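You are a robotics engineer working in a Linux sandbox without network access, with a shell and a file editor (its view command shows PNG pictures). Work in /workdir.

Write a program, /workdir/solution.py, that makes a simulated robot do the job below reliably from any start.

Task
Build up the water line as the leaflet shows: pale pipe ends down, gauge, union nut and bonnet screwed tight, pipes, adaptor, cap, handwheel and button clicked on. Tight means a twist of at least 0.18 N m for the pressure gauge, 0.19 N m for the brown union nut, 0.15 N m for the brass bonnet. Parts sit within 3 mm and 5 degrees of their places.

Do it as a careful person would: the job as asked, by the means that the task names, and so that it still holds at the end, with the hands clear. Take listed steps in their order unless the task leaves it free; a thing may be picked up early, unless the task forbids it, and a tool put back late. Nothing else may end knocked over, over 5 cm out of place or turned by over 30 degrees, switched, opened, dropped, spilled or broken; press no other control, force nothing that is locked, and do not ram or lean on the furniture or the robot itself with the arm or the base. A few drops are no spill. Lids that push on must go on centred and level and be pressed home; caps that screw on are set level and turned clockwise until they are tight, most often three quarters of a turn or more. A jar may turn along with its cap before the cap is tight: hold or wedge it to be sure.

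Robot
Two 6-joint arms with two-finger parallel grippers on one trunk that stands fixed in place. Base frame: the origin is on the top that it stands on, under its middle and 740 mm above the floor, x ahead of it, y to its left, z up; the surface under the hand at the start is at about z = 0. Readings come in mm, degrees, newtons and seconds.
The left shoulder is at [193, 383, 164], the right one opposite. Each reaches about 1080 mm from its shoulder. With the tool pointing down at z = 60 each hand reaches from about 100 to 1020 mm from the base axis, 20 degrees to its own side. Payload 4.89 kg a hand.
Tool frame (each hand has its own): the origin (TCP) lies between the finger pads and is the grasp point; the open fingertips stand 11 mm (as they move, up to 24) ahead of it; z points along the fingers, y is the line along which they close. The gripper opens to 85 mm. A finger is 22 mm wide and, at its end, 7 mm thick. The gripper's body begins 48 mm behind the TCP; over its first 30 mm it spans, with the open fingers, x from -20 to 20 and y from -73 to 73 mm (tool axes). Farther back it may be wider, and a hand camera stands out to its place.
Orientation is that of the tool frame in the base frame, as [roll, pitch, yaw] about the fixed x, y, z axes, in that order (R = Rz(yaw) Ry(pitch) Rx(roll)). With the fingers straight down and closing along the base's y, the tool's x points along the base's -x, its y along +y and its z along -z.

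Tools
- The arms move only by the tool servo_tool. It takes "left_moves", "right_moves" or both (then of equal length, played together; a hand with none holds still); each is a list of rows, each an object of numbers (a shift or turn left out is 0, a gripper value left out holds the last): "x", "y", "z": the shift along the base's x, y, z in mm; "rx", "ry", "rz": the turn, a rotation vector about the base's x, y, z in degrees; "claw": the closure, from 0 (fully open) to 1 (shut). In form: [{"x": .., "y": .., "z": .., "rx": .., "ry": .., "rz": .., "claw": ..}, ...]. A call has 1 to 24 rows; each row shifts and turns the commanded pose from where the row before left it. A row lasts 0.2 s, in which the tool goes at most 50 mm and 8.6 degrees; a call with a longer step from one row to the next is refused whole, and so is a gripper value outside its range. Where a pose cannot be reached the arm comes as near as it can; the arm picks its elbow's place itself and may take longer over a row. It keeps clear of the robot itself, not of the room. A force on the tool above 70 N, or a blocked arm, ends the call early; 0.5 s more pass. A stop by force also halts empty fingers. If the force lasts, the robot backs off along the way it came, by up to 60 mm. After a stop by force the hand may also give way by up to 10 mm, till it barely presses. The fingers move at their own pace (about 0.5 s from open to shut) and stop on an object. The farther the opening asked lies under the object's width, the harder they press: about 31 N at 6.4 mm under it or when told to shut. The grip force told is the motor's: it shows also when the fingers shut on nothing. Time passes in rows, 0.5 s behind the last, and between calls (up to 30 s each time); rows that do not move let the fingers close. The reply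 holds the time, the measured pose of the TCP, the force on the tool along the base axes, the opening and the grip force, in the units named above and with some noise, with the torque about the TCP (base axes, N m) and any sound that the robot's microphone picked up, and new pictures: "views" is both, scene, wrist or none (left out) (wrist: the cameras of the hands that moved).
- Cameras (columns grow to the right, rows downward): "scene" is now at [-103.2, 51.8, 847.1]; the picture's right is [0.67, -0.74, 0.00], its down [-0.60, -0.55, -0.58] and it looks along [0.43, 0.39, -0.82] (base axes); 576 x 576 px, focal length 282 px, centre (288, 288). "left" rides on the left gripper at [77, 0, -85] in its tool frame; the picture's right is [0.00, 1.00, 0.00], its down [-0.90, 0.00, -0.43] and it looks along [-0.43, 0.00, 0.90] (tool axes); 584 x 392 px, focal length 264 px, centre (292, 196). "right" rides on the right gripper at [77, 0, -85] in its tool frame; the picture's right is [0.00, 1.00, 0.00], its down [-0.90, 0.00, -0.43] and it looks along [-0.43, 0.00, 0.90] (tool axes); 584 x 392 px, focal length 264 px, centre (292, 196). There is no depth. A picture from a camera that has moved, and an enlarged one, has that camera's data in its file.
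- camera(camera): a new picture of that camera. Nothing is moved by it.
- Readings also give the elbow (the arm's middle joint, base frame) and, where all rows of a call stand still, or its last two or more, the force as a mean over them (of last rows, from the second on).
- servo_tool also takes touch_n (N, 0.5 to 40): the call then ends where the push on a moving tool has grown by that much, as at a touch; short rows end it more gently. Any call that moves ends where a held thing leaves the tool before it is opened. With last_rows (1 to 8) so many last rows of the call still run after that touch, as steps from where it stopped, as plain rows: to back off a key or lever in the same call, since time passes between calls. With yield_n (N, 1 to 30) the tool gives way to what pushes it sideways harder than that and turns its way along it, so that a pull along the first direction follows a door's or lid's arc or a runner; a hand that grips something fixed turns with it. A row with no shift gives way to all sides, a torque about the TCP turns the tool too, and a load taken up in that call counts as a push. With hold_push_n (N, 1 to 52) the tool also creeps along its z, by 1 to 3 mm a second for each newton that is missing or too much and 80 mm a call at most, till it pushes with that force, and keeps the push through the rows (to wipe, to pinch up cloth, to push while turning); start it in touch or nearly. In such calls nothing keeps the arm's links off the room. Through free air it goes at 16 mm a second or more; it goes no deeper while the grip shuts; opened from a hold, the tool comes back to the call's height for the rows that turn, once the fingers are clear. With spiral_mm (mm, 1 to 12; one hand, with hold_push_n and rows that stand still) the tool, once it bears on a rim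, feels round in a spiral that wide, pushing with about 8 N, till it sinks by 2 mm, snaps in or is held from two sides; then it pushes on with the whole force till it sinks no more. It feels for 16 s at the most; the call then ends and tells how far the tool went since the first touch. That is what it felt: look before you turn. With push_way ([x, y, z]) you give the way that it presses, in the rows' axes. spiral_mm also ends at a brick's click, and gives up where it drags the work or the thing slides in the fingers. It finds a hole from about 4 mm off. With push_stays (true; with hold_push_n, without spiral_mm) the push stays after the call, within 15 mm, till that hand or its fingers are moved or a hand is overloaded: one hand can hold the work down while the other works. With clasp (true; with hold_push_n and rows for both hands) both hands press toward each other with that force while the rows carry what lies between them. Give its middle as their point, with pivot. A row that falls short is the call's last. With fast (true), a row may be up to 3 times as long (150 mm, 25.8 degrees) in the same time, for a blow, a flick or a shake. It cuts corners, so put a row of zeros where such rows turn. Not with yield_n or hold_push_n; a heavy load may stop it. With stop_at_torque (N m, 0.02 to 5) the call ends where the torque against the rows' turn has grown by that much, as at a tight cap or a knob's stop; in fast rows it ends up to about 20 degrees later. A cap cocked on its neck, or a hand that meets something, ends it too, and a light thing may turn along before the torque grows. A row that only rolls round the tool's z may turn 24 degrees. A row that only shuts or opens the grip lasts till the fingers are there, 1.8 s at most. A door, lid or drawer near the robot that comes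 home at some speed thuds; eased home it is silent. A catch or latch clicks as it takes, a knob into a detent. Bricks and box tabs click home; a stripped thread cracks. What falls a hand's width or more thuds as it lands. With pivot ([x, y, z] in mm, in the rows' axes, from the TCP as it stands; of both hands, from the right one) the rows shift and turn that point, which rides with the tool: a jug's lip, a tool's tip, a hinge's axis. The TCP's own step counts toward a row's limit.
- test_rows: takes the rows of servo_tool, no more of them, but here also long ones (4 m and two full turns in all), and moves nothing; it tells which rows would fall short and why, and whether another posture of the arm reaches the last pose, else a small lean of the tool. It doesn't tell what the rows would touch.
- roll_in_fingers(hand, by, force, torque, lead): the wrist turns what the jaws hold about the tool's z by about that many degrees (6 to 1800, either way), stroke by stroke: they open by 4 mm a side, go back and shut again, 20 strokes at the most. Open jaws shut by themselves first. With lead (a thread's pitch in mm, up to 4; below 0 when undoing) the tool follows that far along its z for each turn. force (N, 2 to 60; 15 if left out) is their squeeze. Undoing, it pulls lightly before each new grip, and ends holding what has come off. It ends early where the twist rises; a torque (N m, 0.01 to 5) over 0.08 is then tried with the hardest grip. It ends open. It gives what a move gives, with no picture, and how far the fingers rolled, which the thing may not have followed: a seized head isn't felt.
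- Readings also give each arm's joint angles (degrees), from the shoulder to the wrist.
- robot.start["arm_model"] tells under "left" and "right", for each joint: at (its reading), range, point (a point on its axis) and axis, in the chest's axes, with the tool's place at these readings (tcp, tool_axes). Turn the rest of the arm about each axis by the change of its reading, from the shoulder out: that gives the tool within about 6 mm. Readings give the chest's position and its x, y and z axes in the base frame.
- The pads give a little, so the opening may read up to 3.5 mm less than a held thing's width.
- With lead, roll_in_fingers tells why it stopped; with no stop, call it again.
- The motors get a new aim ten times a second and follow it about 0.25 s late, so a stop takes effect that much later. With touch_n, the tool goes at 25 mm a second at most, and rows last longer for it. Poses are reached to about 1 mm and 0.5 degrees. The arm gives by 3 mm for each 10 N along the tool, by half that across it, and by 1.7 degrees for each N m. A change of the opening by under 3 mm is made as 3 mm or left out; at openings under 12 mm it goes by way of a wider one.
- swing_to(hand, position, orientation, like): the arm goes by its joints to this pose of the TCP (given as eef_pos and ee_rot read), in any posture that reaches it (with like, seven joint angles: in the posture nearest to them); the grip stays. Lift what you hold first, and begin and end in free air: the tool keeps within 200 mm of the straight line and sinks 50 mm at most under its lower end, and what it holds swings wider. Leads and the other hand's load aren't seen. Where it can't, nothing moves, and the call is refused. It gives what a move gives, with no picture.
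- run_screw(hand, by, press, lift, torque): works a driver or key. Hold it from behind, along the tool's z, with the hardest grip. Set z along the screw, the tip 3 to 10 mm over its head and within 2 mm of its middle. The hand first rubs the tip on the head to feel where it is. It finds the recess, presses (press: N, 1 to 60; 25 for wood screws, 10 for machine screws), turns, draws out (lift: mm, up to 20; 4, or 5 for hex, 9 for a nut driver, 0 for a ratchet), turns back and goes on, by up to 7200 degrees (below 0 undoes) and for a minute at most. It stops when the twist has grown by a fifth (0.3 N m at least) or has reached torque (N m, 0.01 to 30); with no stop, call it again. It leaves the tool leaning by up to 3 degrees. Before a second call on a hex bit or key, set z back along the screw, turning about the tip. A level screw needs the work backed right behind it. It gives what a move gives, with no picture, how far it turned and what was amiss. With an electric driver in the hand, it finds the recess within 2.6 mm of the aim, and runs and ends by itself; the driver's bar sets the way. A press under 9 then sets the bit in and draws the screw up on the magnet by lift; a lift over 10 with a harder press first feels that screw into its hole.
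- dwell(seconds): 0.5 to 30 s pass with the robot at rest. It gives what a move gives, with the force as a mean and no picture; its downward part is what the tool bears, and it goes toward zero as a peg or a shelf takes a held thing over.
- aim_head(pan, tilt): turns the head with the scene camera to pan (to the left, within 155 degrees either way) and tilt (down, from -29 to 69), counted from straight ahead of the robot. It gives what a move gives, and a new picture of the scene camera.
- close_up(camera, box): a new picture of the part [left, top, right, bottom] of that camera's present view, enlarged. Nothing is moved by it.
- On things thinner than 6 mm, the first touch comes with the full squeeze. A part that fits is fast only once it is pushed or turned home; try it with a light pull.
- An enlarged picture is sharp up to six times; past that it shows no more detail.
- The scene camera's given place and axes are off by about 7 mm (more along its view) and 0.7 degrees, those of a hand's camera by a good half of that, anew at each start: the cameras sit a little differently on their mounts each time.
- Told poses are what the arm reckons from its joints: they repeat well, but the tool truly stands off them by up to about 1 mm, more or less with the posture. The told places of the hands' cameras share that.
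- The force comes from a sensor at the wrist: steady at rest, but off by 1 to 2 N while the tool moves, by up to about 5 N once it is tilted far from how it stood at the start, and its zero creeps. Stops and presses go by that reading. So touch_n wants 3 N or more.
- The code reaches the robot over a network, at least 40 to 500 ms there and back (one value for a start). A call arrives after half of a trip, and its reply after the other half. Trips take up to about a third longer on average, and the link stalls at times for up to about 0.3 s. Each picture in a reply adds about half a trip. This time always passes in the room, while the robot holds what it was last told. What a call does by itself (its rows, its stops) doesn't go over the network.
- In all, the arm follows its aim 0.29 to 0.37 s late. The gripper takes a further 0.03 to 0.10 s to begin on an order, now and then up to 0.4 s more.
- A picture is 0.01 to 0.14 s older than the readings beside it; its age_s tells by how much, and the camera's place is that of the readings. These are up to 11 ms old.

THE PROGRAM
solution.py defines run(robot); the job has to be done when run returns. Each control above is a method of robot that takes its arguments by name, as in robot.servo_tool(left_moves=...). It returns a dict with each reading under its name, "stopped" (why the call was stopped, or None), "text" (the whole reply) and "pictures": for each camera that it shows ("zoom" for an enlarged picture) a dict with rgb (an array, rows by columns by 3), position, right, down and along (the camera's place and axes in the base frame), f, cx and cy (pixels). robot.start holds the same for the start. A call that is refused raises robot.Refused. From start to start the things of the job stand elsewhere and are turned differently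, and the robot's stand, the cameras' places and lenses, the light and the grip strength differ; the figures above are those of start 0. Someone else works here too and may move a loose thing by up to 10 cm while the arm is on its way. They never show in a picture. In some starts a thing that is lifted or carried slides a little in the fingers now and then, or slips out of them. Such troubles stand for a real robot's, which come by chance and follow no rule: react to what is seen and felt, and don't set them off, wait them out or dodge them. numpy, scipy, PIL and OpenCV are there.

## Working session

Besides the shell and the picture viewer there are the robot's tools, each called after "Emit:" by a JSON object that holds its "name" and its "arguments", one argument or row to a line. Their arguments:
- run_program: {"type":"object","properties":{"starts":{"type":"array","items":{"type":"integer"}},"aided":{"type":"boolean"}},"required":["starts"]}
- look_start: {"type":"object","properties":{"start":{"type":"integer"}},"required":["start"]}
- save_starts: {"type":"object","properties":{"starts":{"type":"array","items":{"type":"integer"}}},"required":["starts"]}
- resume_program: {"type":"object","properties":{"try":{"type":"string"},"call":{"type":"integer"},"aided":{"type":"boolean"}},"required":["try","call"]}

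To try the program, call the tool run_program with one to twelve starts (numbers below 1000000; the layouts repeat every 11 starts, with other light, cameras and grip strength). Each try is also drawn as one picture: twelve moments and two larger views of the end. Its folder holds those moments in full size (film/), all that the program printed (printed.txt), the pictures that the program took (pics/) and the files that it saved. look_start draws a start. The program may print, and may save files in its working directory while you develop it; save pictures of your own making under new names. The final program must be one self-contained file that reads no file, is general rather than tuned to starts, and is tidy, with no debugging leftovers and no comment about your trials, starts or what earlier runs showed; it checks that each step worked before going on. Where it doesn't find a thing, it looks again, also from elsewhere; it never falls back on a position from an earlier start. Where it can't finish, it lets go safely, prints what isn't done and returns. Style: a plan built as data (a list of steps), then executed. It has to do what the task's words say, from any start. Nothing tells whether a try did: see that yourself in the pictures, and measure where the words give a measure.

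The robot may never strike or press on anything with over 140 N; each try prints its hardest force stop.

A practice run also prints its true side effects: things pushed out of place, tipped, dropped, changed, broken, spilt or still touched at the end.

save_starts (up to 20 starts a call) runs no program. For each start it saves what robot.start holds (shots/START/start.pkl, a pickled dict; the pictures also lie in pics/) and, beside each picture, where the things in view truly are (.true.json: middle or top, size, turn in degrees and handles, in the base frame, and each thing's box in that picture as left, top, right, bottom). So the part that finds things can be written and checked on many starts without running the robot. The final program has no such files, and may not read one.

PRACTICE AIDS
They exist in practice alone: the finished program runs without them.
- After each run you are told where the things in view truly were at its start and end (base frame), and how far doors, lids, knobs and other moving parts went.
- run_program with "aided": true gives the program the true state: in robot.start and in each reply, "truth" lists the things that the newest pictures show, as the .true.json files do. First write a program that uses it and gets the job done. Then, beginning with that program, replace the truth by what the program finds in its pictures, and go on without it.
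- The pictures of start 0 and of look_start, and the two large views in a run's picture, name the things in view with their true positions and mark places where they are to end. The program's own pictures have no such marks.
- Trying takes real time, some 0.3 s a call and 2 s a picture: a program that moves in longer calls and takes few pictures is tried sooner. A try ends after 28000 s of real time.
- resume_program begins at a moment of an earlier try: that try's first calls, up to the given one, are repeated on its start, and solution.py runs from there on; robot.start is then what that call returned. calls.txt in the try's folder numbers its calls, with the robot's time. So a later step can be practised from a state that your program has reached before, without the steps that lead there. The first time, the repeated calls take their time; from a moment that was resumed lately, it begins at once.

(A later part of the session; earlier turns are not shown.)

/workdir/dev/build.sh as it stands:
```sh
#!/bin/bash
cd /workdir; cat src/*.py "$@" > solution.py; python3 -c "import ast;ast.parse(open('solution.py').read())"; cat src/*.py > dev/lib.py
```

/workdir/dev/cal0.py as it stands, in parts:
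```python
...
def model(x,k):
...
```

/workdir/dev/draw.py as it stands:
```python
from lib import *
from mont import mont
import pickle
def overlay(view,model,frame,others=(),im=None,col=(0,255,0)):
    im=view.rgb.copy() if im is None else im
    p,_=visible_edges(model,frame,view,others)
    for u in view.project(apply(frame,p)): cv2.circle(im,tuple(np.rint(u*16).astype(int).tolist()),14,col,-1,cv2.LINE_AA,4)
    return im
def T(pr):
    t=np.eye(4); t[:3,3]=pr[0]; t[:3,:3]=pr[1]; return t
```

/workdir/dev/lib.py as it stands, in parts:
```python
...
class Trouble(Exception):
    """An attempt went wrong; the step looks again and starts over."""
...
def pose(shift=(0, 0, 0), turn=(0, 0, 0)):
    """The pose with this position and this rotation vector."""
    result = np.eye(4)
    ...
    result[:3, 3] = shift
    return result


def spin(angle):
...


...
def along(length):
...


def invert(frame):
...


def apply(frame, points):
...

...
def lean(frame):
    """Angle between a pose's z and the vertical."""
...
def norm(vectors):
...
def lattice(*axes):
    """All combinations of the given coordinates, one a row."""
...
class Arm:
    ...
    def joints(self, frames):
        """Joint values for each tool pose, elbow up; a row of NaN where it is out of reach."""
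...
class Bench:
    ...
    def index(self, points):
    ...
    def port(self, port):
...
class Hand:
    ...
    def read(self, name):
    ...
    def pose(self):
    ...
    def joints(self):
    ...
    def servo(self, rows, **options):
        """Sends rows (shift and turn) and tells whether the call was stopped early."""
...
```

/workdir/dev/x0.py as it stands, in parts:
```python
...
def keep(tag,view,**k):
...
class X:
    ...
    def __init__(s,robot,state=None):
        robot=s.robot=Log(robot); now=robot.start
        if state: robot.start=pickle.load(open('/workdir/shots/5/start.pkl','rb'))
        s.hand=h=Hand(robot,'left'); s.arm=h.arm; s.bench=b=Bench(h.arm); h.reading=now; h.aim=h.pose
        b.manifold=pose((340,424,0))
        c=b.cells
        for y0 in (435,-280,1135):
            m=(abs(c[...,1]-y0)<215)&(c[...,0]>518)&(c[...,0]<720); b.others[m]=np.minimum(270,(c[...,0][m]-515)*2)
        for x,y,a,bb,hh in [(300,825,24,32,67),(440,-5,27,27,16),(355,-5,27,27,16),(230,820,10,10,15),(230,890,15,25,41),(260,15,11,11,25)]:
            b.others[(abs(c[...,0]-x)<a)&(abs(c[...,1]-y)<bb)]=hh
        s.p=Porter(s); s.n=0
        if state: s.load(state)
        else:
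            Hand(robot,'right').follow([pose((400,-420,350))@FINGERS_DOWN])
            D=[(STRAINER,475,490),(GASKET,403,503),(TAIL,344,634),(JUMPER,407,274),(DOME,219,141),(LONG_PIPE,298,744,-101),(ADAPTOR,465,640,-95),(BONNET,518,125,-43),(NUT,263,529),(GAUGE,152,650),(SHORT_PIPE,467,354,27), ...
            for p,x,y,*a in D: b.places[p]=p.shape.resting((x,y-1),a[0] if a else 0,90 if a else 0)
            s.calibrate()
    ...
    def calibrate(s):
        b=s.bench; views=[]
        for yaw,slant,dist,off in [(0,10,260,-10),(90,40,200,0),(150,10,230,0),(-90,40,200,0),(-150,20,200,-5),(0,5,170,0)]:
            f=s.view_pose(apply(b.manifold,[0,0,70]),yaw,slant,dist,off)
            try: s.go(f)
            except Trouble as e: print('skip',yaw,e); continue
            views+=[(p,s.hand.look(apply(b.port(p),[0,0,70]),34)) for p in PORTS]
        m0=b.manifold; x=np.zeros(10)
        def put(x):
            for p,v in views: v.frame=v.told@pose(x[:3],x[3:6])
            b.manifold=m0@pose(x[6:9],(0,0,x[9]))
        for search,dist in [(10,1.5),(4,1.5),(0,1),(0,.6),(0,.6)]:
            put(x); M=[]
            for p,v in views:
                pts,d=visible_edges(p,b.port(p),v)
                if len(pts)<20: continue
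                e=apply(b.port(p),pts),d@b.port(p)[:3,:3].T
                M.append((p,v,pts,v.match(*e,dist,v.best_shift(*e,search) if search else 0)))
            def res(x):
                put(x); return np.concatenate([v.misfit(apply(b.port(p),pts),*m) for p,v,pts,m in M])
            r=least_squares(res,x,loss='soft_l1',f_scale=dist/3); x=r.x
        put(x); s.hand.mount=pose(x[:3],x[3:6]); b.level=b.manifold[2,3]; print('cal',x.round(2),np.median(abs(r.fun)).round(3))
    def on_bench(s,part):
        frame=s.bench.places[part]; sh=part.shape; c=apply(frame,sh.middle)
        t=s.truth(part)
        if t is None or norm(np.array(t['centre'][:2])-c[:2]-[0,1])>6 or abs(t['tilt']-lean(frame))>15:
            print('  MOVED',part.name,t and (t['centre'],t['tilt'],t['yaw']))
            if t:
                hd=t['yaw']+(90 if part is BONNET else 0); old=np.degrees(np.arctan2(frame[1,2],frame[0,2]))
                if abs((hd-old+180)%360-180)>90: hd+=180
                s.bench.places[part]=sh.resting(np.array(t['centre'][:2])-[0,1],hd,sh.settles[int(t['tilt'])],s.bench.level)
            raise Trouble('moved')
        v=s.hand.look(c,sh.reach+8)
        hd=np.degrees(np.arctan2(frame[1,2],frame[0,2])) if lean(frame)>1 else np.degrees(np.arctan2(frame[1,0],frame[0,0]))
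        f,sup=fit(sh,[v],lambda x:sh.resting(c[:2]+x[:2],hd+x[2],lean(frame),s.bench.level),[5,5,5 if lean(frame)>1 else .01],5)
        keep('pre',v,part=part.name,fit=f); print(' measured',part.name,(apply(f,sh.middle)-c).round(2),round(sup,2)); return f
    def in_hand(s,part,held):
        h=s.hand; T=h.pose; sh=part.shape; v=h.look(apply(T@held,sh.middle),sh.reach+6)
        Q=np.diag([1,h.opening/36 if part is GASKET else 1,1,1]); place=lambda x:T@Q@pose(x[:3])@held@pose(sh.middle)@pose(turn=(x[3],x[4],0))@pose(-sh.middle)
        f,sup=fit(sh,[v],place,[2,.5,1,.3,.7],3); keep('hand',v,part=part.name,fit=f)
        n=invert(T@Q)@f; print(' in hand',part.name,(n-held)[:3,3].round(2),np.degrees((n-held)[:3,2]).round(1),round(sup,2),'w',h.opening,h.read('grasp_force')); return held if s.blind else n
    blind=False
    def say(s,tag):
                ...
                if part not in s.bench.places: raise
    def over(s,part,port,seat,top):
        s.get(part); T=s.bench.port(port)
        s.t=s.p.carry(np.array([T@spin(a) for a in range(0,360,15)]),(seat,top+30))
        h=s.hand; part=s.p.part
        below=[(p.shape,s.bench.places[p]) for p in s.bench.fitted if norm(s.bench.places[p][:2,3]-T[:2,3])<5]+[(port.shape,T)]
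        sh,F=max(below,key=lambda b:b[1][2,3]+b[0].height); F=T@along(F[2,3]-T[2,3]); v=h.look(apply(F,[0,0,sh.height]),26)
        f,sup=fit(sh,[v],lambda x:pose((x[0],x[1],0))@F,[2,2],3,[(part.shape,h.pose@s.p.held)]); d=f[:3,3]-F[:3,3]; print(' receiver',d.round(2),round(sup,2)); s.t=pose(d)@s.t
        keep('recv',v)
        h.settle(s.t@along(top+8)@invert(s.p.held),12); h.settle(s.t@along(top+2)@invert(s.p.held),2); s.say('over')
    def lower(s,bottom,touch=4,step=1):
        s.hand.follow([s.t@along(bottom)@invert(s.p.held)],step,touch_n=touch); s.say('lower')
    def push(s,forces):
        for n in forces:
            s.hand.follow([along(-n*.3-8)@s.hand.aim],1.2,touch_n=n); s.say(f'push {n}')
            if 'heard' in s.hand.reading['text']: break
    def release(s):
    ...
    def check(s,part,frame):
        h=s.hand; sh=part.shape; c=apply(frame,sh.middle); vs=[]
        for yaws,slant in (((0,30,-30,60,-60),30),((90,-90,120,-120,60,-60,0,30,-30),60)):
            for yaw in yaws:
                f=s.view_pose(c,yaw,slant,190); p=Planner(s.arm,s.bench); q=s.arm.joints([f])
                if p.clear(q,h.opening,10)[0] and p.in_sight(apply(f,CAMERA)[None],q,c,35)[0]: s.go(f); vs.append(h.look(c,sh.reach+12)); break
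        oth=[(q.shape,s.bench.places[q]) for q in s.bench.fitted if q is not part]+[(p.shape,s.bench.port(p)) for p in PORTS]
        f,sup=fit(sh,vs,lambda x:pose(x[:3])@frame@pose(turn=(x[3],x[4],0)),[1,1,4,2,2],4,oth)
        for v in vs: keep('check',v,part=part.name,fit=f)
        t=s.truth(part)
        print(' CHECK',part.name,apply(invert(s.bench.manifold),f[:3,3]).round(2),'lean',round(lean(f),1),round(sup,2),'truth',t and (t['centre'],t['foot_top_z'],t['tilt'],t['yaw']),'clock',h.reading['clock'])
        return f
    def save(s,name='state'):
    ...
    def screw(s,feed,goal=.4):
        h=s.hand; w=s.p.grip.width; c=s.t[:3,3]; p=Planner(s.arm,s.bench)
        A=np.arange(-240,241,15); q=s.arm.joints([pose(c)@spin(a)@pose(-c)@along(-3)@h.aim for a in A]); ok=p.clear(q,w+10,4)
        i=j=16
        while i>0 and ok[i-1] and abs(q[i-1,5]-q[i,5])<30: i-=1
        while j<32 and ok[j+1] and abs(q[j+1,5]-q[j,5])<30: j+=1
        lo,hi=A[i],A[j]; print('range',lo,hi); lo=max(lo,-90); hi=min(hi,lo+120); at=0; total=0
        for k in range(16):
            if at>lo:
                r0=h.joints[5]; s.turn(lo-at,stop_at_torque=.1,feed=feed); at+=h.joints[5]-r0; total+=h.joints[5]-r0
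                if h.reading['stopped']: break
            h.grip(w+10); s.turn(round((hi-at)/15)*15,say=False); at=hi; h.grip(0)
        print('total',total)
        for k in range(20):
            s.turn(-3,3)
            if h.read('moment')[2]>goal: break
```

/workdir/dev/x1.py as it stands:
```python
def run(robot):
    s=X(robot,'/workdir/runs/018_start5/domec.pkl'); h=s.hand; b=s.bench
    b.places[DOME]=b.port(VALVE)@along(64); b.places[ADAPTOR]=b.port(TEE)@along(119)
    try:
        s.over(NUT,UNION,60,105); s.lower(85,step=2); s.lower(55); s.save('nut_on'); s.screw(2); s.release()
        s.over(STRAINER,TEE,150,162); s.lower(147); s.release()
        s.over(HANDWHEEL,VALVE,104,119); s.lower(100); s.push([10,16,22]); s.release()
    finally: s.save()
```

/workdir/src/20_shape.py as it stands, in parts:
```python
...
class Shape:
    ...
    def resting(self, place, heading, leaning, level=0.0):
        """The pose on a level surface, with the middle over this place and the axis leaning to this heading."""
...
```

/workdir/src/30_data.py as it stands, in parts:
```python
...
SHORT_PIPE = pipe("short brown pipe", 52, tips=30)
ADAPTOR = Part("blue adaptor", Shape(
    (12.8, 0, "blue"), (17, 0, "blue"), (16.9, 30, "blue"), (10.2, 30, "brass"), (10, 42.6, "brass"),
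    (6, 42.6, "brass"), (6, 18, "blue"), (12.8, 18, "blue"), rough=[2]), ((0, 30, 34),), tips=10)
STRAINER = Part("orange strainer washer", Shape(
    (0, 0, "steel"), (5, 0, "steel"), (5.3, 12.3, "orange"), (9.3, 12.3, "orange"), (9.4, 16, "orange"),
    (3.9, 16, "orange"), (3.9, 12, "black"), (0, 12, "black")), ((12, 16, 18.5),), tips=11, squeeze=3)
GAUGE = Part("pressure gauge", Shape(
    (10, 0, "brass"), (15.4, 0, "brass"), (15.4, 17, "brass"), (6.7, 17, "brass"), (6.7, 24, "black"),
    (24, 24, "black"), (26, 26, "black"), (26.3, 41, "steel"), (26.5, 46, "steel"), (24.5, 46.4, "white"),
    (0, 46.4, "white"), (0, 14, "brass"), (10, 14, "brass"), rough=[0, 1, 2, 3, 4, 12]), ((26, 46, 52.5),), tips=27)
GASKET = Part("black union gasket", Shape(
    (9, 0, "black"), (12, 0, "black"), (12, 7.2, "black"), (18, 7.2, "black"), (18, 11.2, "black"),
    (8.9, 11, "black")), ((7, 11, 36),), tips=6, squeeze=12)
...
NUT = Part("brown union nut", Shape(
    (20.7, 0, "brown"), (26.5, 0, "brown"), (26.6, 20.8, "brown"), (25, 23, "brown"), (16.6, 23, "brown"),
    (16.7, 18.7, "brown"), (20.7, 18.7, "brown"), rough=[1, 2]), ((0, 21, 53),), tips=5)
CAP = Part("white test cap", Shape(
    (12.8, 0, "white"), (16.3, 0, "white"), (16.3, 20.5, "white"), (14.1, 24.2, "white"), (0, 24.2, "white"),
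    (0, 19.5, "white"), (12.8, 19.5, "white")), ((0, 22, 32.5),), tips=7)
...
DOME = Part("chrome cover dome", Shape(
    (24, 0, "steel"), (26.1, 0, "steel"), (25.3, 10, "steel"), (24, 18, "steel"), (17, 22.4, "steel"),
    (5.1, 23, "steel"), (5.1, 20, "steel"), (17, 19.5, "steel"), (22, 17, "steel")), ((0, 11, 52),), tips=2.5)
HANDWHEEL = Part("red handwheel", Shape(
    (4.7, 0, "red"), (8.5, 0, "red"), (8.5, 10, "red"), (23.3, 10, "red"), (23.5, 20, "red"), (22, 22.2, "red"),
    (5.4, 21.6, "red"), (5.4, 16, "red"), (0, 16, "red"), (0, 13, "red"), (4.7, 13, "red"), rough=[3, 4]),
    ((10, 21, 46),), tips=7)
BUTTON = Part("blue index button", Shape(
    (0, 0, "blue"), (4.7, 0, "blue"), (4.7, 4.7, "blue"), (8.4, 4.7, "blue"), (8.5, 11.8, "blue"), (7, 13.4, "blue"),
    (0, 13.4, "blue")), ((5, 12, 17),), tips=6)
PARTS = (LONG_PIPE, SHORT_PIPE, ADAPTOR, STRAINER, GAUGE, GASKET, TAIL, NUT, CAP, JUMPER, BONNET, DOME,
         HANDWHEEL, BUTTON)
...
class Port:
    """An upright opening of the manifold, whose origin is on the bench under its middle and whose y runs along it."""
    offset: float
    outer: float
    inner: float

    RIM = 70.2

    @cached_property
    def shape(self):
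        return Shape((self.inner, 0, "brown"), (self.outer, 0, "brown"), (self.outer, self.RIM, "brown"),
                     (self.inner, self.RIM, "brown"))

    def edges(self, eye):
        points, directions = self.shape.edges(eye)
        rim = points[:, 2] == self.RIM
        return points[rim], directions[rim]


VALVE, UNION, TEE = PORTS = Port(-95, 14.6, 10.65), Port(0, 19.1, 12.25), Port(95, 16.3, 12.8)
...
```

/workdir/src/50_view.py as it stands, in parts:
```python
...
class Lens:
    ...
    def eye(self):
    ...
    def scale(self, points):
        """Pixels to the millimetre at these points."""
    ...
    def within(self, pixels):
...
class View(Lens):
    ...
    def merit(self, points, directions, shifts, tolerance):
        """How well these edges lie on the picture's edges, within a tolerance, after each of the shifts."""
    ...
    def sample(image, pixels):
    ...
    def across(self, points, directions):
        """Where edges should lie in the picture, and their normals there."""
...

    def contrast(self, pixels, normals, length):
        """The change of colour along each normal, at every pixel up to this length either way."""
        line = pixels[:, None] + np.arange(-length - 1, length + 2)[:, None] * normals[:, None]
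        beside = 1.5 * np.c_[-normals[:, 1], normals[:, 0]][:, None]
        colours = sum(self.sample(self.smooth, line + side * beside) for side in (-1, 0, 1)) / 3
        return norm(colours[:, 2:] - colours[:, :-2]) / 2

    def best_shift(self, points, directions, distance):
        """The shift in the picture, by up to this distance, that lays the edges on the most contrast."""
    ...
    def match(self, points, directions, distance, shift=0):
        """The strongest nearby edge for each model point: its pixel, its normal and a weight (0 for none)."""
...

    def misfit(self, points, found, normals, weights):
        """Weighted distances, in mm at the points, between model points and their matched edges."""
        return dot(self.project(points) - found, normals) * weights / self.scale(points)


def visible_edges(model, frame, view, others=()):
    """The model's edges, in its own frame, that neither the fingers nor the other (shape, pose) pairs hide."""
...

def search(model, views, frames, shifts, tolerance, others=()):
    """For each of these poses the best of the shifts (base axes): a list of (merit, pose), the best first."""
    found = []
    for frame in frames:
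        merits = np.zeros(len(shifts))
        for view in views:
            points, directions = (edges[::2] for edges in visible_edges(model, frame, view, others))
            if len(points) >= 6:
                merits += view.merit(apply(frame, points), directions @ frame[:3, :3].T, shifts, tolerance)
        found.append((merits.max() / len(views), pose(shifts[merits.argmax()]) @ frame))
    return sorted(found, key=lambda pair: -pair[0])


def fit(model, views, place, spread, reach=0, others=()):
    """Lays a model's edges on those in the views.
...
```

```bash
cd /workdir && python3 - <<'E'
s=open('src/50_view.py').read()
a=s.index('    def contrast(self'); b=s.index('    def misfit(self')
s=s[:a]+'''    def match(self, points, directions, distance):
        """The strongest nearby edge for each model point: its pixel, its normal and a weight (0 for none)."""
        pixels, normals = self.across(points, directions)
        reach = max(2, int(distance * self.scale(points.mean(0)) + 0.5))
        line = pixels[:, None] + np.arange(-reach - 2, reach + 3)[:, None] * normals[:, None]
        beside = 1.5 * np.c_[-normals[:, 1], normals[:, 0]][:, None]
        colours = sum(self.sample(self.smooth, line + side * beside) for side in (-1, 0, 1)) / 3
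        contrast = norm(colours[:, 2:] - colours[:, :-2]) / 2
        steps, middle = np.arange(-reach, reach + 1), contrast[:, 1:-1]
        peaks = middle * (middle >= contrast[:, :-2]) * (middle >= contrast[:, 2:]) * np.exp(-(steps / reach) ** 2)
        best = peaks.argmax(1)
        before, peak, after = (contrast[np.arange(len(points)), best + k] for k in range(3))
        offset = steps[best] + np.clip(0.5 * (before - after) / np.minimum(before - 2 * peak + after, -1e-6), -1, 1)
        found = pixels + offset[:, None] * normals
        return found, normals, norm(directions) * (peaks.max(1) > 1.2) * self.within(found) * peak / (peak + 4)

'''+s[b:]
a=s.index('def search(')
s=s[:a]+'''def placed(frame, edges):
    return apply(frame, edges[0]), edges[1] @ frame[:3, :3].T


def steps(reach, step):
    """A lattice about zero, out to the reach along each axis."""
    return lattice(*[np.arange(-int(far / step), int(far / step) + 1) * step for far in reach])


def locate(model, views, guess, spread, reach, axes=np.eye(4), others=(), tolerance=0.5):
    """Lays a model's edges on those in the views; gives its pose and the share of its edges that were found.

    The model is shifted along the axes and turned about its middle: spread tells how far each of these six
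    values may well lie from the guess (0: not at all), and reach how far they are searched.
    """
    spread, pivot = np.array(spread, float), pose(apply(guess, model.middle) - axes[:3, 3]) @ axes
    free, nominal = spread > 0, invert(pivot) @ guess

    def place(values):
        return pivot @ pose(values[:3], values[3:]) @ nominal

    def oddness(values):
        return 0.012 * np.log1p((values[..., free] / spread[free]) ** 2).sum(-1)

    def search(turn):
        frame, shifts = place(np.r_[0, 0, 0, turn]), steps(reach[:3], 1.7 * tolerance)
        values = np.c_[shifts, np.tile(turn, (len(shifts), 1))]
        merits = -oddness(values)
        for view in views:
            edges = placed(frame, [half[::2] for half in visible_edges(model, frame, view, others)])
            if len(edges[0]) >= 6:
                merits += view.merit(*edges, shifts @ axes[:3, :3].T, tolerance) / len(views)
        return merits.max(), values[merits.argmax()]

    def refine(values):
        for distance in (2.6 * tolerance, 2 * tolerance, 0.7, 0.6):
            frame = place(values)
            seen = [(view, visible_edges(model, frame, view, others)) for view in views]
            seen = [(view, edges, view.match(*placed(frame, edges), distance))
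                    for view, edges in seen if len(edges[0]) >= 12]
            if not seen:
                return values, 0.0

            def misfits(trial):
                values[free] = trial
                moved = place(values)
                return np.concatenate([view.misfit(apply(moved, edges[0]), *match) for view, edges, match in seen])

            def residuals(trial):
                misfit = misfits(trial)
                softened = misfit / (1 + (3 * misfit / distance) ** 2) ** 0.25
                return np.r_[25 * softened * np.sqrt(len(seen) / len(misfit)), trial / spread[free]]

            left = misfits(least_squares(residuals, values[free], x_scale=spread[free], max_nfev=10).x)
        found = np.abs(left) < 0.4 * np.concatenate([match[2] for _, _, match in seen])
        return values, np.average(found, weights=np.concatenate([norm(edges[1]) for _, edges, _ in seen]))

    turns = steps(reach[3:], np.degrees(2.5 * tolerance / model.reach))
    starts = sorted(map(search, turns), key=lambda start: -start[0])[:3]
    values, support = max((refine(values) for _, values in starts), key=lambda end: end[1] - oddness(end[0]))
    return place(values), float(support)


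'''
open('src/50_view.py','w').write(s)
s=open('src/30_data.py').read()
s=s.replace('''    RIM = 70.2
''','''    RIM = 70.2
    middle, reach = np.array([0, 0, RIM]), 20
''')
open('src/30_data.py','w').write(s)
s=open('dev/x0.py').read()
s=s.replace('''                e=apply(b.port(p),pts),d@b.port(p)[:3,:3].T
                M.append((p,v,pts,v.match(*e,dist,v.best_shift(*e,search) if search else 0)))''','''                F=locate(p,[v],b.port(p),[20,20,.1,0,0,0],[search,search,0,0,0,0],v.frame)[0] if search else b.port(p)
                M.append((p,v,pts,v.match(*placed(F,(pts,d)),dist)))''')
s=s.replace("f,sup=fit(sh,[v],lambda x:sh.resting(c[:2]+x[:2],hd+x[2],lean(frame),s.bench.level),[5,5,5 if lean(frame)>1 else .01],5)","k=8*(lean(frame)>1); f,sup=locate(sh,[v],frame,[5,5,0,0,0,k],[6,6,0,0,0,k])")
a=s.index("        Q=np.diag"); b=s.index("        n=invert(T@Q)@f")
s=s[:a]+'''        Q=np.diag([1,h.opening/36 if part is GASKET else 1,1,1]); held=pose((0,-apply(held,sh.middle)[1],0))@held
        f,sup=locate(sh,[v],T@Q@held,[.5,.4,3,.3,.7,.3],[6,1,14,0,25,0],T); keep('hand',v,part=part.name,fit=f)
'''+s[b:]
s=s.replace("sh.reach+6)","sh.reach+10)")
s=s.replace("f,sup=fit(sh,[v],lambda x:pose((x[0],x[1],0))@F,[2,2],3,[(part.shape,h.pose@s.p.held)])","f,sup=locate(sh,[v],F,[1,1,0,0,0,0],[3,3,0,0,0,0],others=[(part.shape,h.pose@s.p.held)])")
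s=s.replace("keep('recv',v)","keep('recv',v,fit=f,part=next((p.name for p in PARTS if p.shape is sh),''))")
s=s.replace("f,sup=fit(sh,vs,lambda x:pose(x[:3])@frame@pose(turn=(x[3],x[4],0)),[1,1,4,2,2],4,oth)","f,sup=locate(sh,vs,frame,[1,1,4,2,2,0],[2,2,6,0,0,0],others=oth)")
s=s.replace("    def push(s,forces):",'''    def spiral(s,mm=3,n=6):
        s.hand.servo([np.zeros(6)]*2,hold_push_n=n,spiral_mm=mm); s.say('spiral'); print(s.hand.reading['text'][:600])
    def push(s,forces):''')
s=s.replace("for p,x,y,*a in D","for p,x,y,*a in D")
open('dev/x0.py','w').write(s)
open('dev/x1.py','w').write('''def run(robot):
    s=X(robot,'/workdir/runs/018_start5/domec.pkl'); h=s.hand; b=s.bench
    b.places[DOME]=b.port(VALVE)@along(64); b.places[ADAPTOR]=b.port(TEE)@along(119)
    try:
        s.over(NUT,UNION,60,105); s.lower(85,step=2); s.lower(55); s.save('nut_on')
        if (h.pose@s.p.held)[2,3]>80: s.spiral(); s.lower(55)
        if (h.pose@s.p.held)[2,3]>80: return
        s.screw(2); s.release()
        s.over(STRAINER,TEE,150,162); s.lower(147); s.release()
        s.over(HANDWHEEL,VALVE,104,119); s.lower(100); s.push([10,16,22]); s.release()
    finally: s.save()
''')
E
dev/build.sh dev/x0.py dev/x1.py
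```

```text
(no output)
```

Emit:
{"name": "resume_program", "arguments": {
  "try": "018_start5",
  "call": 427,
  "aided": true
}}

```text
start 5: the program ran to its end; ended at 914 s after 161 calls; force stops 0; side effects: none; picture: runs/021_start5/film.png
truly, at the start (base frame, mm): orange strainer washer middle [475.0, 490.0, 8.0], turned 168.0 degrees; black union gasket middle [403.0, 503.0, 6.0], turned -70.0 degrees; brown union tail middle [344.0, 634.0, 18.0], turned -17.0 degrees; brass jumper middle [407.0, 274.0, 15.0], turned 95.0 degrees; chrome cover dome middle [219.0, 141.0, 12.0], turned -123.0 degrees; long brown pipe middle [298.0, 744.0, 13.0], turned 79.0 degrees; blue adaptor middle [465.0, 640.0, 17.0], turned 85.0 degrees; brass bonnet middle [518.0, 125.0, 13.0], turned 47.0 degrees; brown union nut middle [263.0, 529.0, 12.0], turned 106.0 degrees; pressure gauge middle [152.0, 650.0, 23.0], turned -35.0 degrees; short brown pipe middle [467.0, 354.0, 13.0], turned -153.0 degrees; red handwheel middle [271.0, 381.0, 11.0], turned -10.0 degrees; white test cap middle [232.0, 636.0, 13.0], turned -93.0 degrees; blue index button middle [293.0, 160.0, 7.0], turned -154.0 degrees; red cement tile middle [440.0, -5.0, 8.0], turned -85.0 degrees; blue cement tile middle [355.0, -5.0, 8.0], turned 94.0 degrees
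truly, at the end (base frame, mm): orange strainer washer middle [340.0, 520.0, 158.0], turned -41.0 degrees; brown union tail middle [340.0, 425.0, 87.0], turned -45.0 degrees; chrome cover dome middle [340.0, 330.0, 76.0], turned -135.0 degrees; long brown pipe middle [340.0, 520.0, 95.0], turned 152.0 degrees; blue adaptor middle [340.0, 520.0, 140.0], turned 100.0 degrees; brass bonnet middle [340.0, 330.0, 90.0], turned -119.0 degrees; brown union nut middle [340.0, 425.0, 72.0], turned 31.0 degrees; pressure gauge middle [152.0, 650.0, 23.0], turned -35.0 degrees; short brown pipe middle [467.0, 354.0, 13.0], turned -153.0 degrees; red handwheel middle [340.0, 330.0, 115.0], turned -51.0 degrees; white test cap middle [232.0, 636.0, 13.0], turned -93.0 degrees; blue index button middle [293.0, 160.0, 7.0], turned -154.0 degrees; green cross spacer middle [260.0, 15.0, 13.0], turned -66.0 degrees; leaflet middle [617.0, 435.0, 133.0], turned -91.0 degrees; blue cement tile middle [355.0, -5.0, 8.0], turned 94.0 degrees; red cement tile middle [440.0, -5.0, 8.0], turned -85.0 degrees
nion nut [-0.3 -0.1 60.8] lean 0.0 0.87 truth ([340.0, 425.0, 72.0], [60.0, 83.0], 0, 31.0) clock 803.3
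 measured orange strainer washer [-0.07  0.05  0.  ] 0.99
 in hand orange strainer washer [-0.71 -0.56 -1.51] [ 0.2 -0.   0. ] 1.0 w 18.9 19.1
 receiver [ 0.55 -0.26  0.  ] 0.95
   over t 828.4 P [ -0.1  95.5 164.2] lean 0.3 F [-0.5  0.1  0.7] M [ 0.02 -0.06 -0.02] w 18.9  ['stops so far: 1, the hardest at 70 N']
   lower t 832.2 P [  0.5  95.2 152. ] lean 0.1 F [-0.4  0.1  1.3] M [ 0.01 -0.03  0.  ] w 18.9 stopped in row 15 (left hand): the force on the tool changed ['stops so far: 1, the hardest at 70 N']
   open t 835.4 P [  0.8  95.8 235.7] lean 179.8 F [-0.4  0.1  0.1] M [ 0.01 -0.06 -0.03] w 30.3  ['stops so far: 1, the hardest at 70 N']
 CHECK orange strainer washer [  1.11  94.74 149.64] lean 0.8 0.98 truth ([340.0, 520.0, 158.0], [150.0, 166.0], 0, -41.0) clock 844.5
 measured red handwheel [-0.17  0.04  0.  ] 0.78
 in hand red handwheel [ 0.42  0.52 -0.05] [ 0.7 -0.1 -0.1] 0.75 w 45.9 40.4
   stood t 871.6 P [ -67.2 -198.4   85. ] lean 173.3 F [ 0.   0.  -0.4] M [ 0.    0.01 -0.04] w 57.9  ['stops so far: 1, the hardest at 70 N']
  stood lean 0.4 [271.8 231.2  -0. ]
 measured red handwheel [-0.38 -0.27  0.  ] 0.82
 in hand red handwheel [ 0.12  0.35 -0.8 ] [ 0.4 -0.1  0. ] 0.84 w 45.3 41.2
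 receiver [-1.28 -0.37  0.  ] 0.78
   over t 888.5 P [ -1.  -95.6 121.1] lean 0.4 F [0.1 0.  0.6] M [ 0.01  0.01 -0.01] w 45.3  ['stops so far: 1, the hardest at 70 N']
   lower t 890.7 P [ -0.7 -95.8 116.6] lean 0.4 F [0.2 0.3 0.9] M [ 0.03 -0.03 -0.01] w 45.3 stopped in row 8 (left hand): the force on the tool changed  ['stops so far: 1, the hardest at 70 N']
   push 10 t 892.5 P [ -0.6 -95.6 116.1] lean 0.5 F [-0.2 -0.1  0.8] M [ 0.08 -0.05 -0.02] w 45.3 stopped in row 5 (left hand): the force on the tool changed  ['stops so far: 1, the hardest at 70 N']
   push 16 t 895.5 P [ -0.3 -95.2 105.7] lean 0.6 F [1.  1.4 7.2] M [ 0.17 -0.1  -0.02] w 45.3  ['stops so far: 1, the hardest at 70 N']
   push 22 t 898.5 P [  0.2 -95.2 102.8] lean 0.6 F [3.  1.9 1.7] M [ 0.04 -0.04  0.01] w 43.5 stopped in row 12 (left hand): the force on the tool changed ['heard: snap', 'stops so far: 1, the hardest at 70 N']
   open t 901.6 P [ -1.6 -95.5 181. ] lean 179.8 F [-0.1  0.2 -0.2] M [ 0.    0.   -0.06] w 57.6  ['stops so far: 1, the hardest at 70 N']
 CHECK red handwheel [ -1.01 -95.29 104.42] lean 0.2 0.8 truth ([340.0, 330.0, 115.0], [104.0, 126.0], 0, -51.0) clock 913.6
```

```bash
cd /workdir; head -60 runs/021_start5/printed.txt | cut -c1-200 | sed "s/\['stops so far: 1, the hardest at 70 N'\]//; s/stopped in row/row/"; tail -3 runs/021_start5/calls.txt | cut -c1-200; ls runs/021_start5
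```

```text
 measured brown union nut [0.27 0.57 0.  ] 0.91
 in hand brown union nut [0.7 0.4 0.3] [ 0. -0.  0.] 0.88 w 54.0 40.2
   stood t 668.6 P [-141.3  350.6   59.6] lean 135.1 F [-0.6 -0.8  1.7] M [0.33 0.06 0.07] w 64.8  
  stood lean 0.2 [221.  731.    0.2]
 measured brown union nut [-0.4   0.22  0.  ] 0.85
 in hand brown union nut [-0.07 -0.37 -0.18] [ 0.6 -0.1 -0. ] 0.92 w 51.9 40.8
 receiver [ 0.   -1.09  0.  ] 0.72
   over t 689.9 P [  0.2  -0.2 107.2] lean 0.3 F [0.  0.3 0.3] M [-0.02  0.   -0.03] w 51.9  
   lower t 693.1 P [ 0.1 -1.2 85.2] lean 0.3 F [0.1 0.  0.1] M [ 0.03  0.01 -0.01] w 51.9  
   lower t 697.6 P [-0.2 -0.1 67.9] lean 0.1 F [-2.8  4.2  1.3] M [ 0.02 -0.04 -0.04] w 51.9 row 19 (left hand): the force on the tool changed 
range -180 150
   turn -90 t 700.0 P [-0.6  1.1 67.3] lean 0.6 F [-6.8 14.7  0.8] M [0.03 0.13 0.02] w 51.9  
      roll -72.9 (-59.0, [67.0, 90.0])
   turn -120 t 708.8 P [-2.2  2.6 66.4] lean 0.7 F [-12.9  15.8   1.7] M [ 0.15 -0.16  0.02] w 51.9  
      roll -73.0 (-179.0, [66.0, 89.0])
   turn -120 t 718.9 P [-1.9  2.2 65.7] lean 0.9 F [-13.1  16.5   0.8] M [-0.02 -0.08  0.03] w 51.9  
      roll -72.8 (61.0, [65.0, 88.0])
   turn -120 t 728.9 P [-1.7  2.  65.6] lean 0.8 F [-14.1  16.4   3.9] M [ 0.12 -0.1   0.01] w 51.9  
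      roll -72.6 (-59.0, [64.0, 88.0])
   turn -120 t 738.1 P [-2.1  2.5 64.3] lean 0.9 F [-12.7  15.5   0.6] M [ 0.21  0.   -0.07] w 51.9  
      roll -72.9 (-179.0, [64.0, 87.0])
   turn -120 t 746.9 P [-1.6  2.2 63.4] lean 0.5 F [-12.1  15.9   0.5] M [-0.01  0.    0.  ] w 51.9  
      roll -73.0 (61.0, [63.0, 86.0])
   turn -120 t 756.4 P [-1.9  2.2 62.9] lean 0.8 F [-10.6  16.1   0.8] M [0.51 0.17 0.  ] w 51.9  
      roll -72.8 (-59.0, [62.0, 85.0])
   turn -120 t 766.2 P [-2.3  2.6 61.9] lean 0.8 F [-14.2  18.6   1.7] M [ 0.13 -0.06  0.  ] w 51.9  
      roll -72.9 (-179.0, [61.0, 84.0])
   turn -120 t 775.7 P [-1.8  2.1 61.1] lean 0.8 F [-12.2  16.4   0.5] M [ 0.11 -0.14 -0.04] w 51.9  
      roll -72.9 (61.0, [60.0, 84.0])
   turn -120 t 783.1 P [-0.3 -1.3 60.7] lean 0.4 F [ 0.6 -0.9  0.7] M [ 0.06 -0.05 -0.23] w 51.9 row 3 (left hand): the torque grew by the amount  
      roll 34.0 (49.0, [60.0, 83.0])
total -1053.5
   turn -3 t 784.4 P [-0.4 -1.3 60.7] lean 0.4 F [-0.4  0.   0.7] M [ 0.01 -0.03  0.18] w 51.9  
      roll 31.8 (47.0, [60.0, 83.0])
   turn -3 t 785.6 P [-0.6 -1.3 60.7] lean 0.4 F [-0.4 -0.3  0.6] M [ 0.06 -0.06  0.22] w 51.9  
      roll 28.9 (44.0, [60.0, 83.0])
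   turn -3 t 786.9 P [-0.6 -1.2 60.7] lean 0.4 F [-0.3 -0.4  0.8] M [ 0.09 -0.01  0.28] w 51.9  
      roll 26.1 (41.0, [60.0, 83.0])
   turn -3 t 788.1 P [-1.  -1.4 60.6] lean 0.4 F [-0.3 -0.2  0.8] M [ 0.05 -0.04  0.3 ] w 51.9  
      roll 22.9 (38.0, [60.0, 83.0])
   turn -3 t 789.4 P [-1.2 -1.3 60.5] lean 0.4 F [-0.4  0.   0.8] M [ 0.03 -0.03  0.31] w 51.9  
      roll 20.0 (35.0, [60.0, 83.0])
   turn -3 t 790.7 P [-1.3 -1.2 60.5] lean 0.4 F [-0.3 -0.3  0.6] M [ 0.07 -0.04  0.32] w 51.9  
      roll 17.2 (32.0, [60.0, 83.0])
   turn -3 t 791.9 P [-1.4 -1.3 60.5] lean 0.4 F [-1.8  2.3  0.5] M [0.03 0.   1.16] w 51.9  
      roll 15.7 (31.0, [60.0, 83.0])
   open t 795.8 P [ -0.7  -0.5 135.9] lean 179.3 F [-0.4 -0.3  0.5] M [ 0.08 -0.06 -0.06] w 65.1  
 CHECK brown union nut [-0.3 -0.1 60.8] lean 0.0 0.87 truth ([340.0, 425.0, 72.0], [60.0, 83.0], 0, 31.0) clock 803.3
 measured orange strainer washer [-0.07  0.05  0.  ] 0.99
 in hand orange strainer washer [-0.71 -0.56 -1.51] [ 0.2 -0.   0. ] 1.0 w 18.9 19.1
 receiver [ 0.55 -0.26  0.  ] 0.95
   over t 828.4 P [ -0.1  95.5 164.2] lean 0.3 F [-0.5  0.1  0.7] M [ 0.02 -0.06 -0.02] w 18.9  
   lower t 832.2 P [  0.5  95.2 152. ] lean 0.1 F [-0.4  0.1  1.3] M [ 0.01 -0.03  0.  ] w 18.9 row 15 (left hand): the force on the tool changed 
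   open t 835.4 P [  0.8  95.8 235.7] lean 179.8 F [-0.4  0.1  0.1] M [ 0.01 -0.06 -0.03] w 30.3  
 CHECK orange strainer washer [  1.11  94.74 149.64] lean 0.8 0.98 truth ([340.0, 520.0, 158.0], [150.0, 166.0], 0, -41.0) clock 844.5
 measured red handwheel [-0.17  0.04  0.  ] 0.78
 in hand red handwheel [ 0.42  0.52 -0.05] [ 0.7 -0.1 -0.1] 0.75 w 45.9 40.4
   stood t 871.6 P [ -67.2 -198.4   85. ] lean 173.3 F [ 0.   0.  -0.4] M [ 0.    0.01 -0.04] w 57.9  
  stood lean 0.4 [271.8 231.2  -0. ]
 measured red handwheel [-0.38 -0.27  0.  ] 0.82
586 913.6 s servo_tool
587 913.8 s close_up
588 914.3 s camera
calls.txt
film
film.png
handwheelr.pkl
log.txt
nut_on.pkl
nutb.pkl
pics
printed.txt
shots.pkl
solution.py
state.pkl
washero.pkl
```

```bash
cd /workdir
python3 - <<'E'
s=open('dev/x0.py').read()
s=s.replace("(seat,top+30))","(seat,top+60))").replace("def over(s,part,port,seat,top):","def over(s,part,port,seat,top,off=(0,0)):").replace("s.t=pose(d)@s.t","s.t=pose(d+[*off,0])@s.t")
s=s.replace('''                if h.reading['stopped']: break
''','''                if h.reading['stopped']: break
                e=.7*np.linalg.solve(np.eye(2)-spin(h.joints[5]-r0)[:2,:2],.15*h.read('ft_force')[:2]); s.t=pose((*e,0))@s.t; print('      axis',e.round(2)); h.aim=h.pose
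''')
open('dev/x0.py','w').write(s)
open('dev/x1.py','w').write('''def run(robot):
    s=X(robot,'/workdir/runs/021_start5/handwheelr.pkl'); h=s.hand; b=s.bench
    b.places[HANDWHEEL]=b.port(VALVE)@along(104.2); b.places[NUT]=b.port(UNION)@along(60.5); b.places[STRAINER]=b.port(TEE)@along(150)
    z=lambda:(h.pose@s.p.held)[2,3]
    try:
        s.over(SHORT_PIPE,UNION,86,105,(1.5,1)); s.lower(80)
        if z()>98: s.spiral()
        s.push([10,16,22]); s.release()
        s.over(GAUGE,TEE,152,166); s.lower(145); s.save('gauge_on')
        if z()>162: s.spiral()
        if z()>162: return
        s.screw(1.8,.25); s.release()
        s.over(BUTTON,VALVE,121,127,(1,1)); s.lower(118)
        if z()>125: s.spiral()
        s.push([8,12,16,22]); s.release()
        s.over(CAP,UNION,118,139,(-1,1.5)); s.lower(112)
        if z()>134: s.spiral()
        s.push([10,16,22]); s.release()
    finally: s.save()
''')
E
dev/build.sh dev/x0.py dev/x1.py
```

```text
(no output)
```

Emit:
{"name": "resume_program", "arguments": {
  "try": "021_start5",
  "call": 588,
  "aided": true
}}

```text
start 5: the program crashed; ended at 970 s after 33 calls; force stops 0; side effects: wl stub is still touched; picture: runs/022_start5/film.png
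truly, at the start (base frame, mm): orange strainer washer middle [475.0, 490.0, 8.0], turned 168.0 degrees; black union gasket middle [403.0, 503.0, 6.0], turned -70.0 degrees; brown union tail middle [344.0, 634.0, 18.0], turned -17.0 degrees; brass jumper middle [407.0, 274.0, 15.0], turned 95.0 degrees; chrome cover dome middle [219.0, 141.0, 12.0], turned -123.0 degrees; long brown pipe middle [298.0, 744.0, 13.0], turned 79.0 degrees; blue adaptor middle [465.0, 640.0, 17.0], turned 85.0 degrees; brass bonnet middle [518.0, 125.0, 13.0], turned 47.0 degrees; brown union nut middle [263.0, 529.0, 12.0], turned 106.0 degrees; pressure gauge middle [152.0, 650.0, 23.0], turned -35.0 degrees; short brown pipe middle [467.0, 354.0, 13.0], turned -153.0 degrees; red handwheel middle [271.0, 381.0, 11.0], turned -10.0 degrees; white test cap middle [232.0, 636.0, 13.0], turned -93.0 degrees; blue index button middle [293.0, 160.0, 7.0], turned -154.0 degrees; red cement tile middle [440.0, -5.0, 8.0], turned -85.0 degrees; blue cement tile middle [355.0, -5.0, 8.0], turned 94.0 degrees
truly, at the end (base frame, mm): orange strainer washer middle [340.0, 520.0, 158.0], turned -41.0 degrees; brown union tail middle [340.0, 425.0, 87.0], turned -45.0 degrees; chrome cover dome middle [340.0, 330.0, 76.0], turned -135.0 degrees; long brown pipe middle [340.0, 520.0, 95.0], turned 152.0 degrees; blue adaptor middle [340.0, 520.0, 140.0], turned 100.0 degrees; brown union nut middle [340.0, 425.0, 72.0], turned 31.0 degrees; pressure gauge middle [152.0, 650.0, 23.0], turned -35.0 degrees; short brown pipe middle [381.0, 199.0, 12.0], turned 90.0 degrees; red handwheel middle [340.0, 330.0, 115.0], turned -51.0 degrees; white test cap middle [232.0, 636.0, 13.0], turned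 -93.0 degrees; blue index button middle [293.0, 160.0, 7.0], turned -154.0 degrees; blue cement tile middle [355.0, -5.0, 8.0], turned 94.0 degrees; red cement tile middle [440.0, -5.0, 8.0], turned -85.0 degrees; green cross spacer middle [260.0, 15.0, 13.0], turned -66.0 degrees; green cross spacer middle [260.0, -45.0, 13.0], turned -78.0 degrees; red cement tile middle [355.0, -90.0, 8.0], turned 177.0 degrees
 measured short brown pipe [ 0.15 -0.29  0.  ] 0.84
 in hand short brown pipe [-0.37 -1.16  0.64] [-0.  0.  0.] 0.83 w 24.9 41.0
   stood t 938.5 P [  56.1 -232.2   80.7] lean 172.7 F [-0.5  0.4  0.1] M [-0.04 -0.08 -0.04] w 37.2  ['stops so far: 1, the hardest at 70 N']
  stood lean 89.8 [355.  190.5  11.8]
  MOVED short brown pipe ([381.0, 199.0, 12.0], 90, 90.0)
TROUBLE moved
 measured short brown pipe [ 5.87 -3.45  0.  ] 0.3
TROUBLE the fingers met something at the short brown pipe
  MOVED short brown pipe ([381.0, 199.0, 12.0], 90, 90.0)
TROUBLE moved
 measured short brown pipe [ 6.05 -3.44  0.  ] 0.31
TROUBLE the fingers met something at the short brown pipe
Traceback (most recent call last):
  File "solution.py", line 1224, in run
    s.over(SHORT_PIPE,UNION,86,105,(1.5,1)); s.lower(80)
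    ~~~~~~^^^^^^^^^^^^^^^^^^^^^^^^^^^^^^^^^
  File "solution.py", line 1161, in over
    s.t=s.p.carry(np.array([T@spin(a) for a in range(0,360,15)]),(seat,top+60))
        ~~~~~~~~~^^^^^^^^^^^^^^^^^^^^^^^^^^^^^^^^^^^^^^^^^^^^^^^^^^^^^^^^^^^^^^
  File "solution.py", line 992, in carry
    raise Trouble(f"there is no room for the hand with the {self.part.name}")
                                                            ^^^^^^^^^^^^^^
AttributeError: 'NoneType' object has no attribute 'name'
```

```bash
cd /workdir; cat runs/022_start5/printed.txt | grep -v "^left_\|^right_\|^chest\|^clock" | cut -c1-260 | sed "s/\['stops so far: 1, the hardest at 70 N'\]//; s/stopped in row/row/" | head -150
```

```text
 measured short brown pipe [ 0.15 -0.29  0.  ] 0.84
 in hand short brown pipe [-0.37 -1.16  0.64] [-0.  0.  0.] 0.83 w 24.9 41.0
   stood t 938.5 P [  56.1 -232.2   80.7] lean 172.7 F [-0.5  0.4  0.1] M [-0.04 -0.08 -0.04] w 37.2  
  stood lean 89.8 [355.  190.5  11.8]
  MOVED short brown pipe ([381.0, 199.0, 12.0], 90, 90.0)
TROUBLE moved
 measured short brown pipe [ 5.87 -3.45  0.  ] 0.3
TROUBLE the fingers met something at the short brown pipe
  MOVED short brown pipe ([381.0, 199.0, 12.0], 90, 90.0)
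TROUBLE moved
 measured short brown pipe [ 6.05 -3.44  0.  ] 0.31
TROUBLE the fingers met something at the short brown pipe
Traceback (most recent call last):
  File "solution.py", line 1224, in run
    s.over(SHORT_PIPE,UNION,86,105,(1.5,1)); s.lower(80)
    ~~~~~~^^^^^^^^^^^^^^^^^^^^^^^^^^^^^^^^^
  File "solution.py", line 1161, in over
    s.t=s.p.carry(np.array([T@spin(a) for a in range(0,360,15)]),(seat,top+60))
        ~~~~~~~~~^^^^^^^^^^^^^^^^^^^^^^^^^^^^^^^^^^^^^^^^^^^^^^^^^^^^^^^^^^^^^^
  File "solution.py", line 992, in carry
    raise Trouble(f"there is no room for the hand with the {self.part.name}")
                                                            ^^^^^^^^^^^^^^
AttributeError: 'NoneType' object has no attribute 'name'
```

```bash
cd /workdir/dev; python3 show.py ../runs/022_start5/shots.pkl pre,hand 4
```

```text
(no output)
```

View /tmp/a.png

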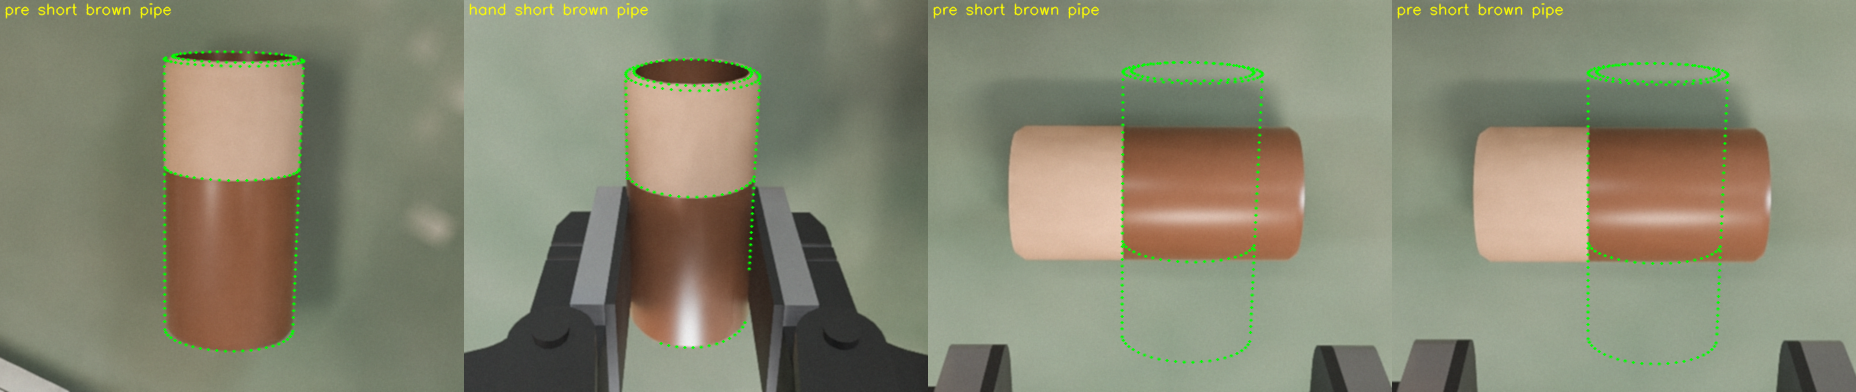

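```bash
cd /workdir; python3 - <<'E'
s=open('dev/x0.py').read()
s=s.replace("""                if abs((hd-old+180)%360-180)>90: hd+=180
""","""                hd=old
""")
s=s.replace("k=8*(lean(frame)>1); f,sup=locate(sh,[v],frame,[5,5,0,0,0,k],[6,6,0,0,0,k])","k=8*(lean(frame)>1); f,sup=locate(sh,[v],frame,[5,5,0,0,0,k],[6,6,0,0,0,k])\n        if sup<.6 and k: s.bench.places[part]=locate(sh,[v],frame,[5,5,0,0,0,90],[6,6,0,0,0,180],tolerance=1)[0]; raise Trouble('turned')")
open('dev/x0.py','w').write(s)
E
dev/build.sh dev/x0.py dev/x1.py
```

```text
(no output)
```

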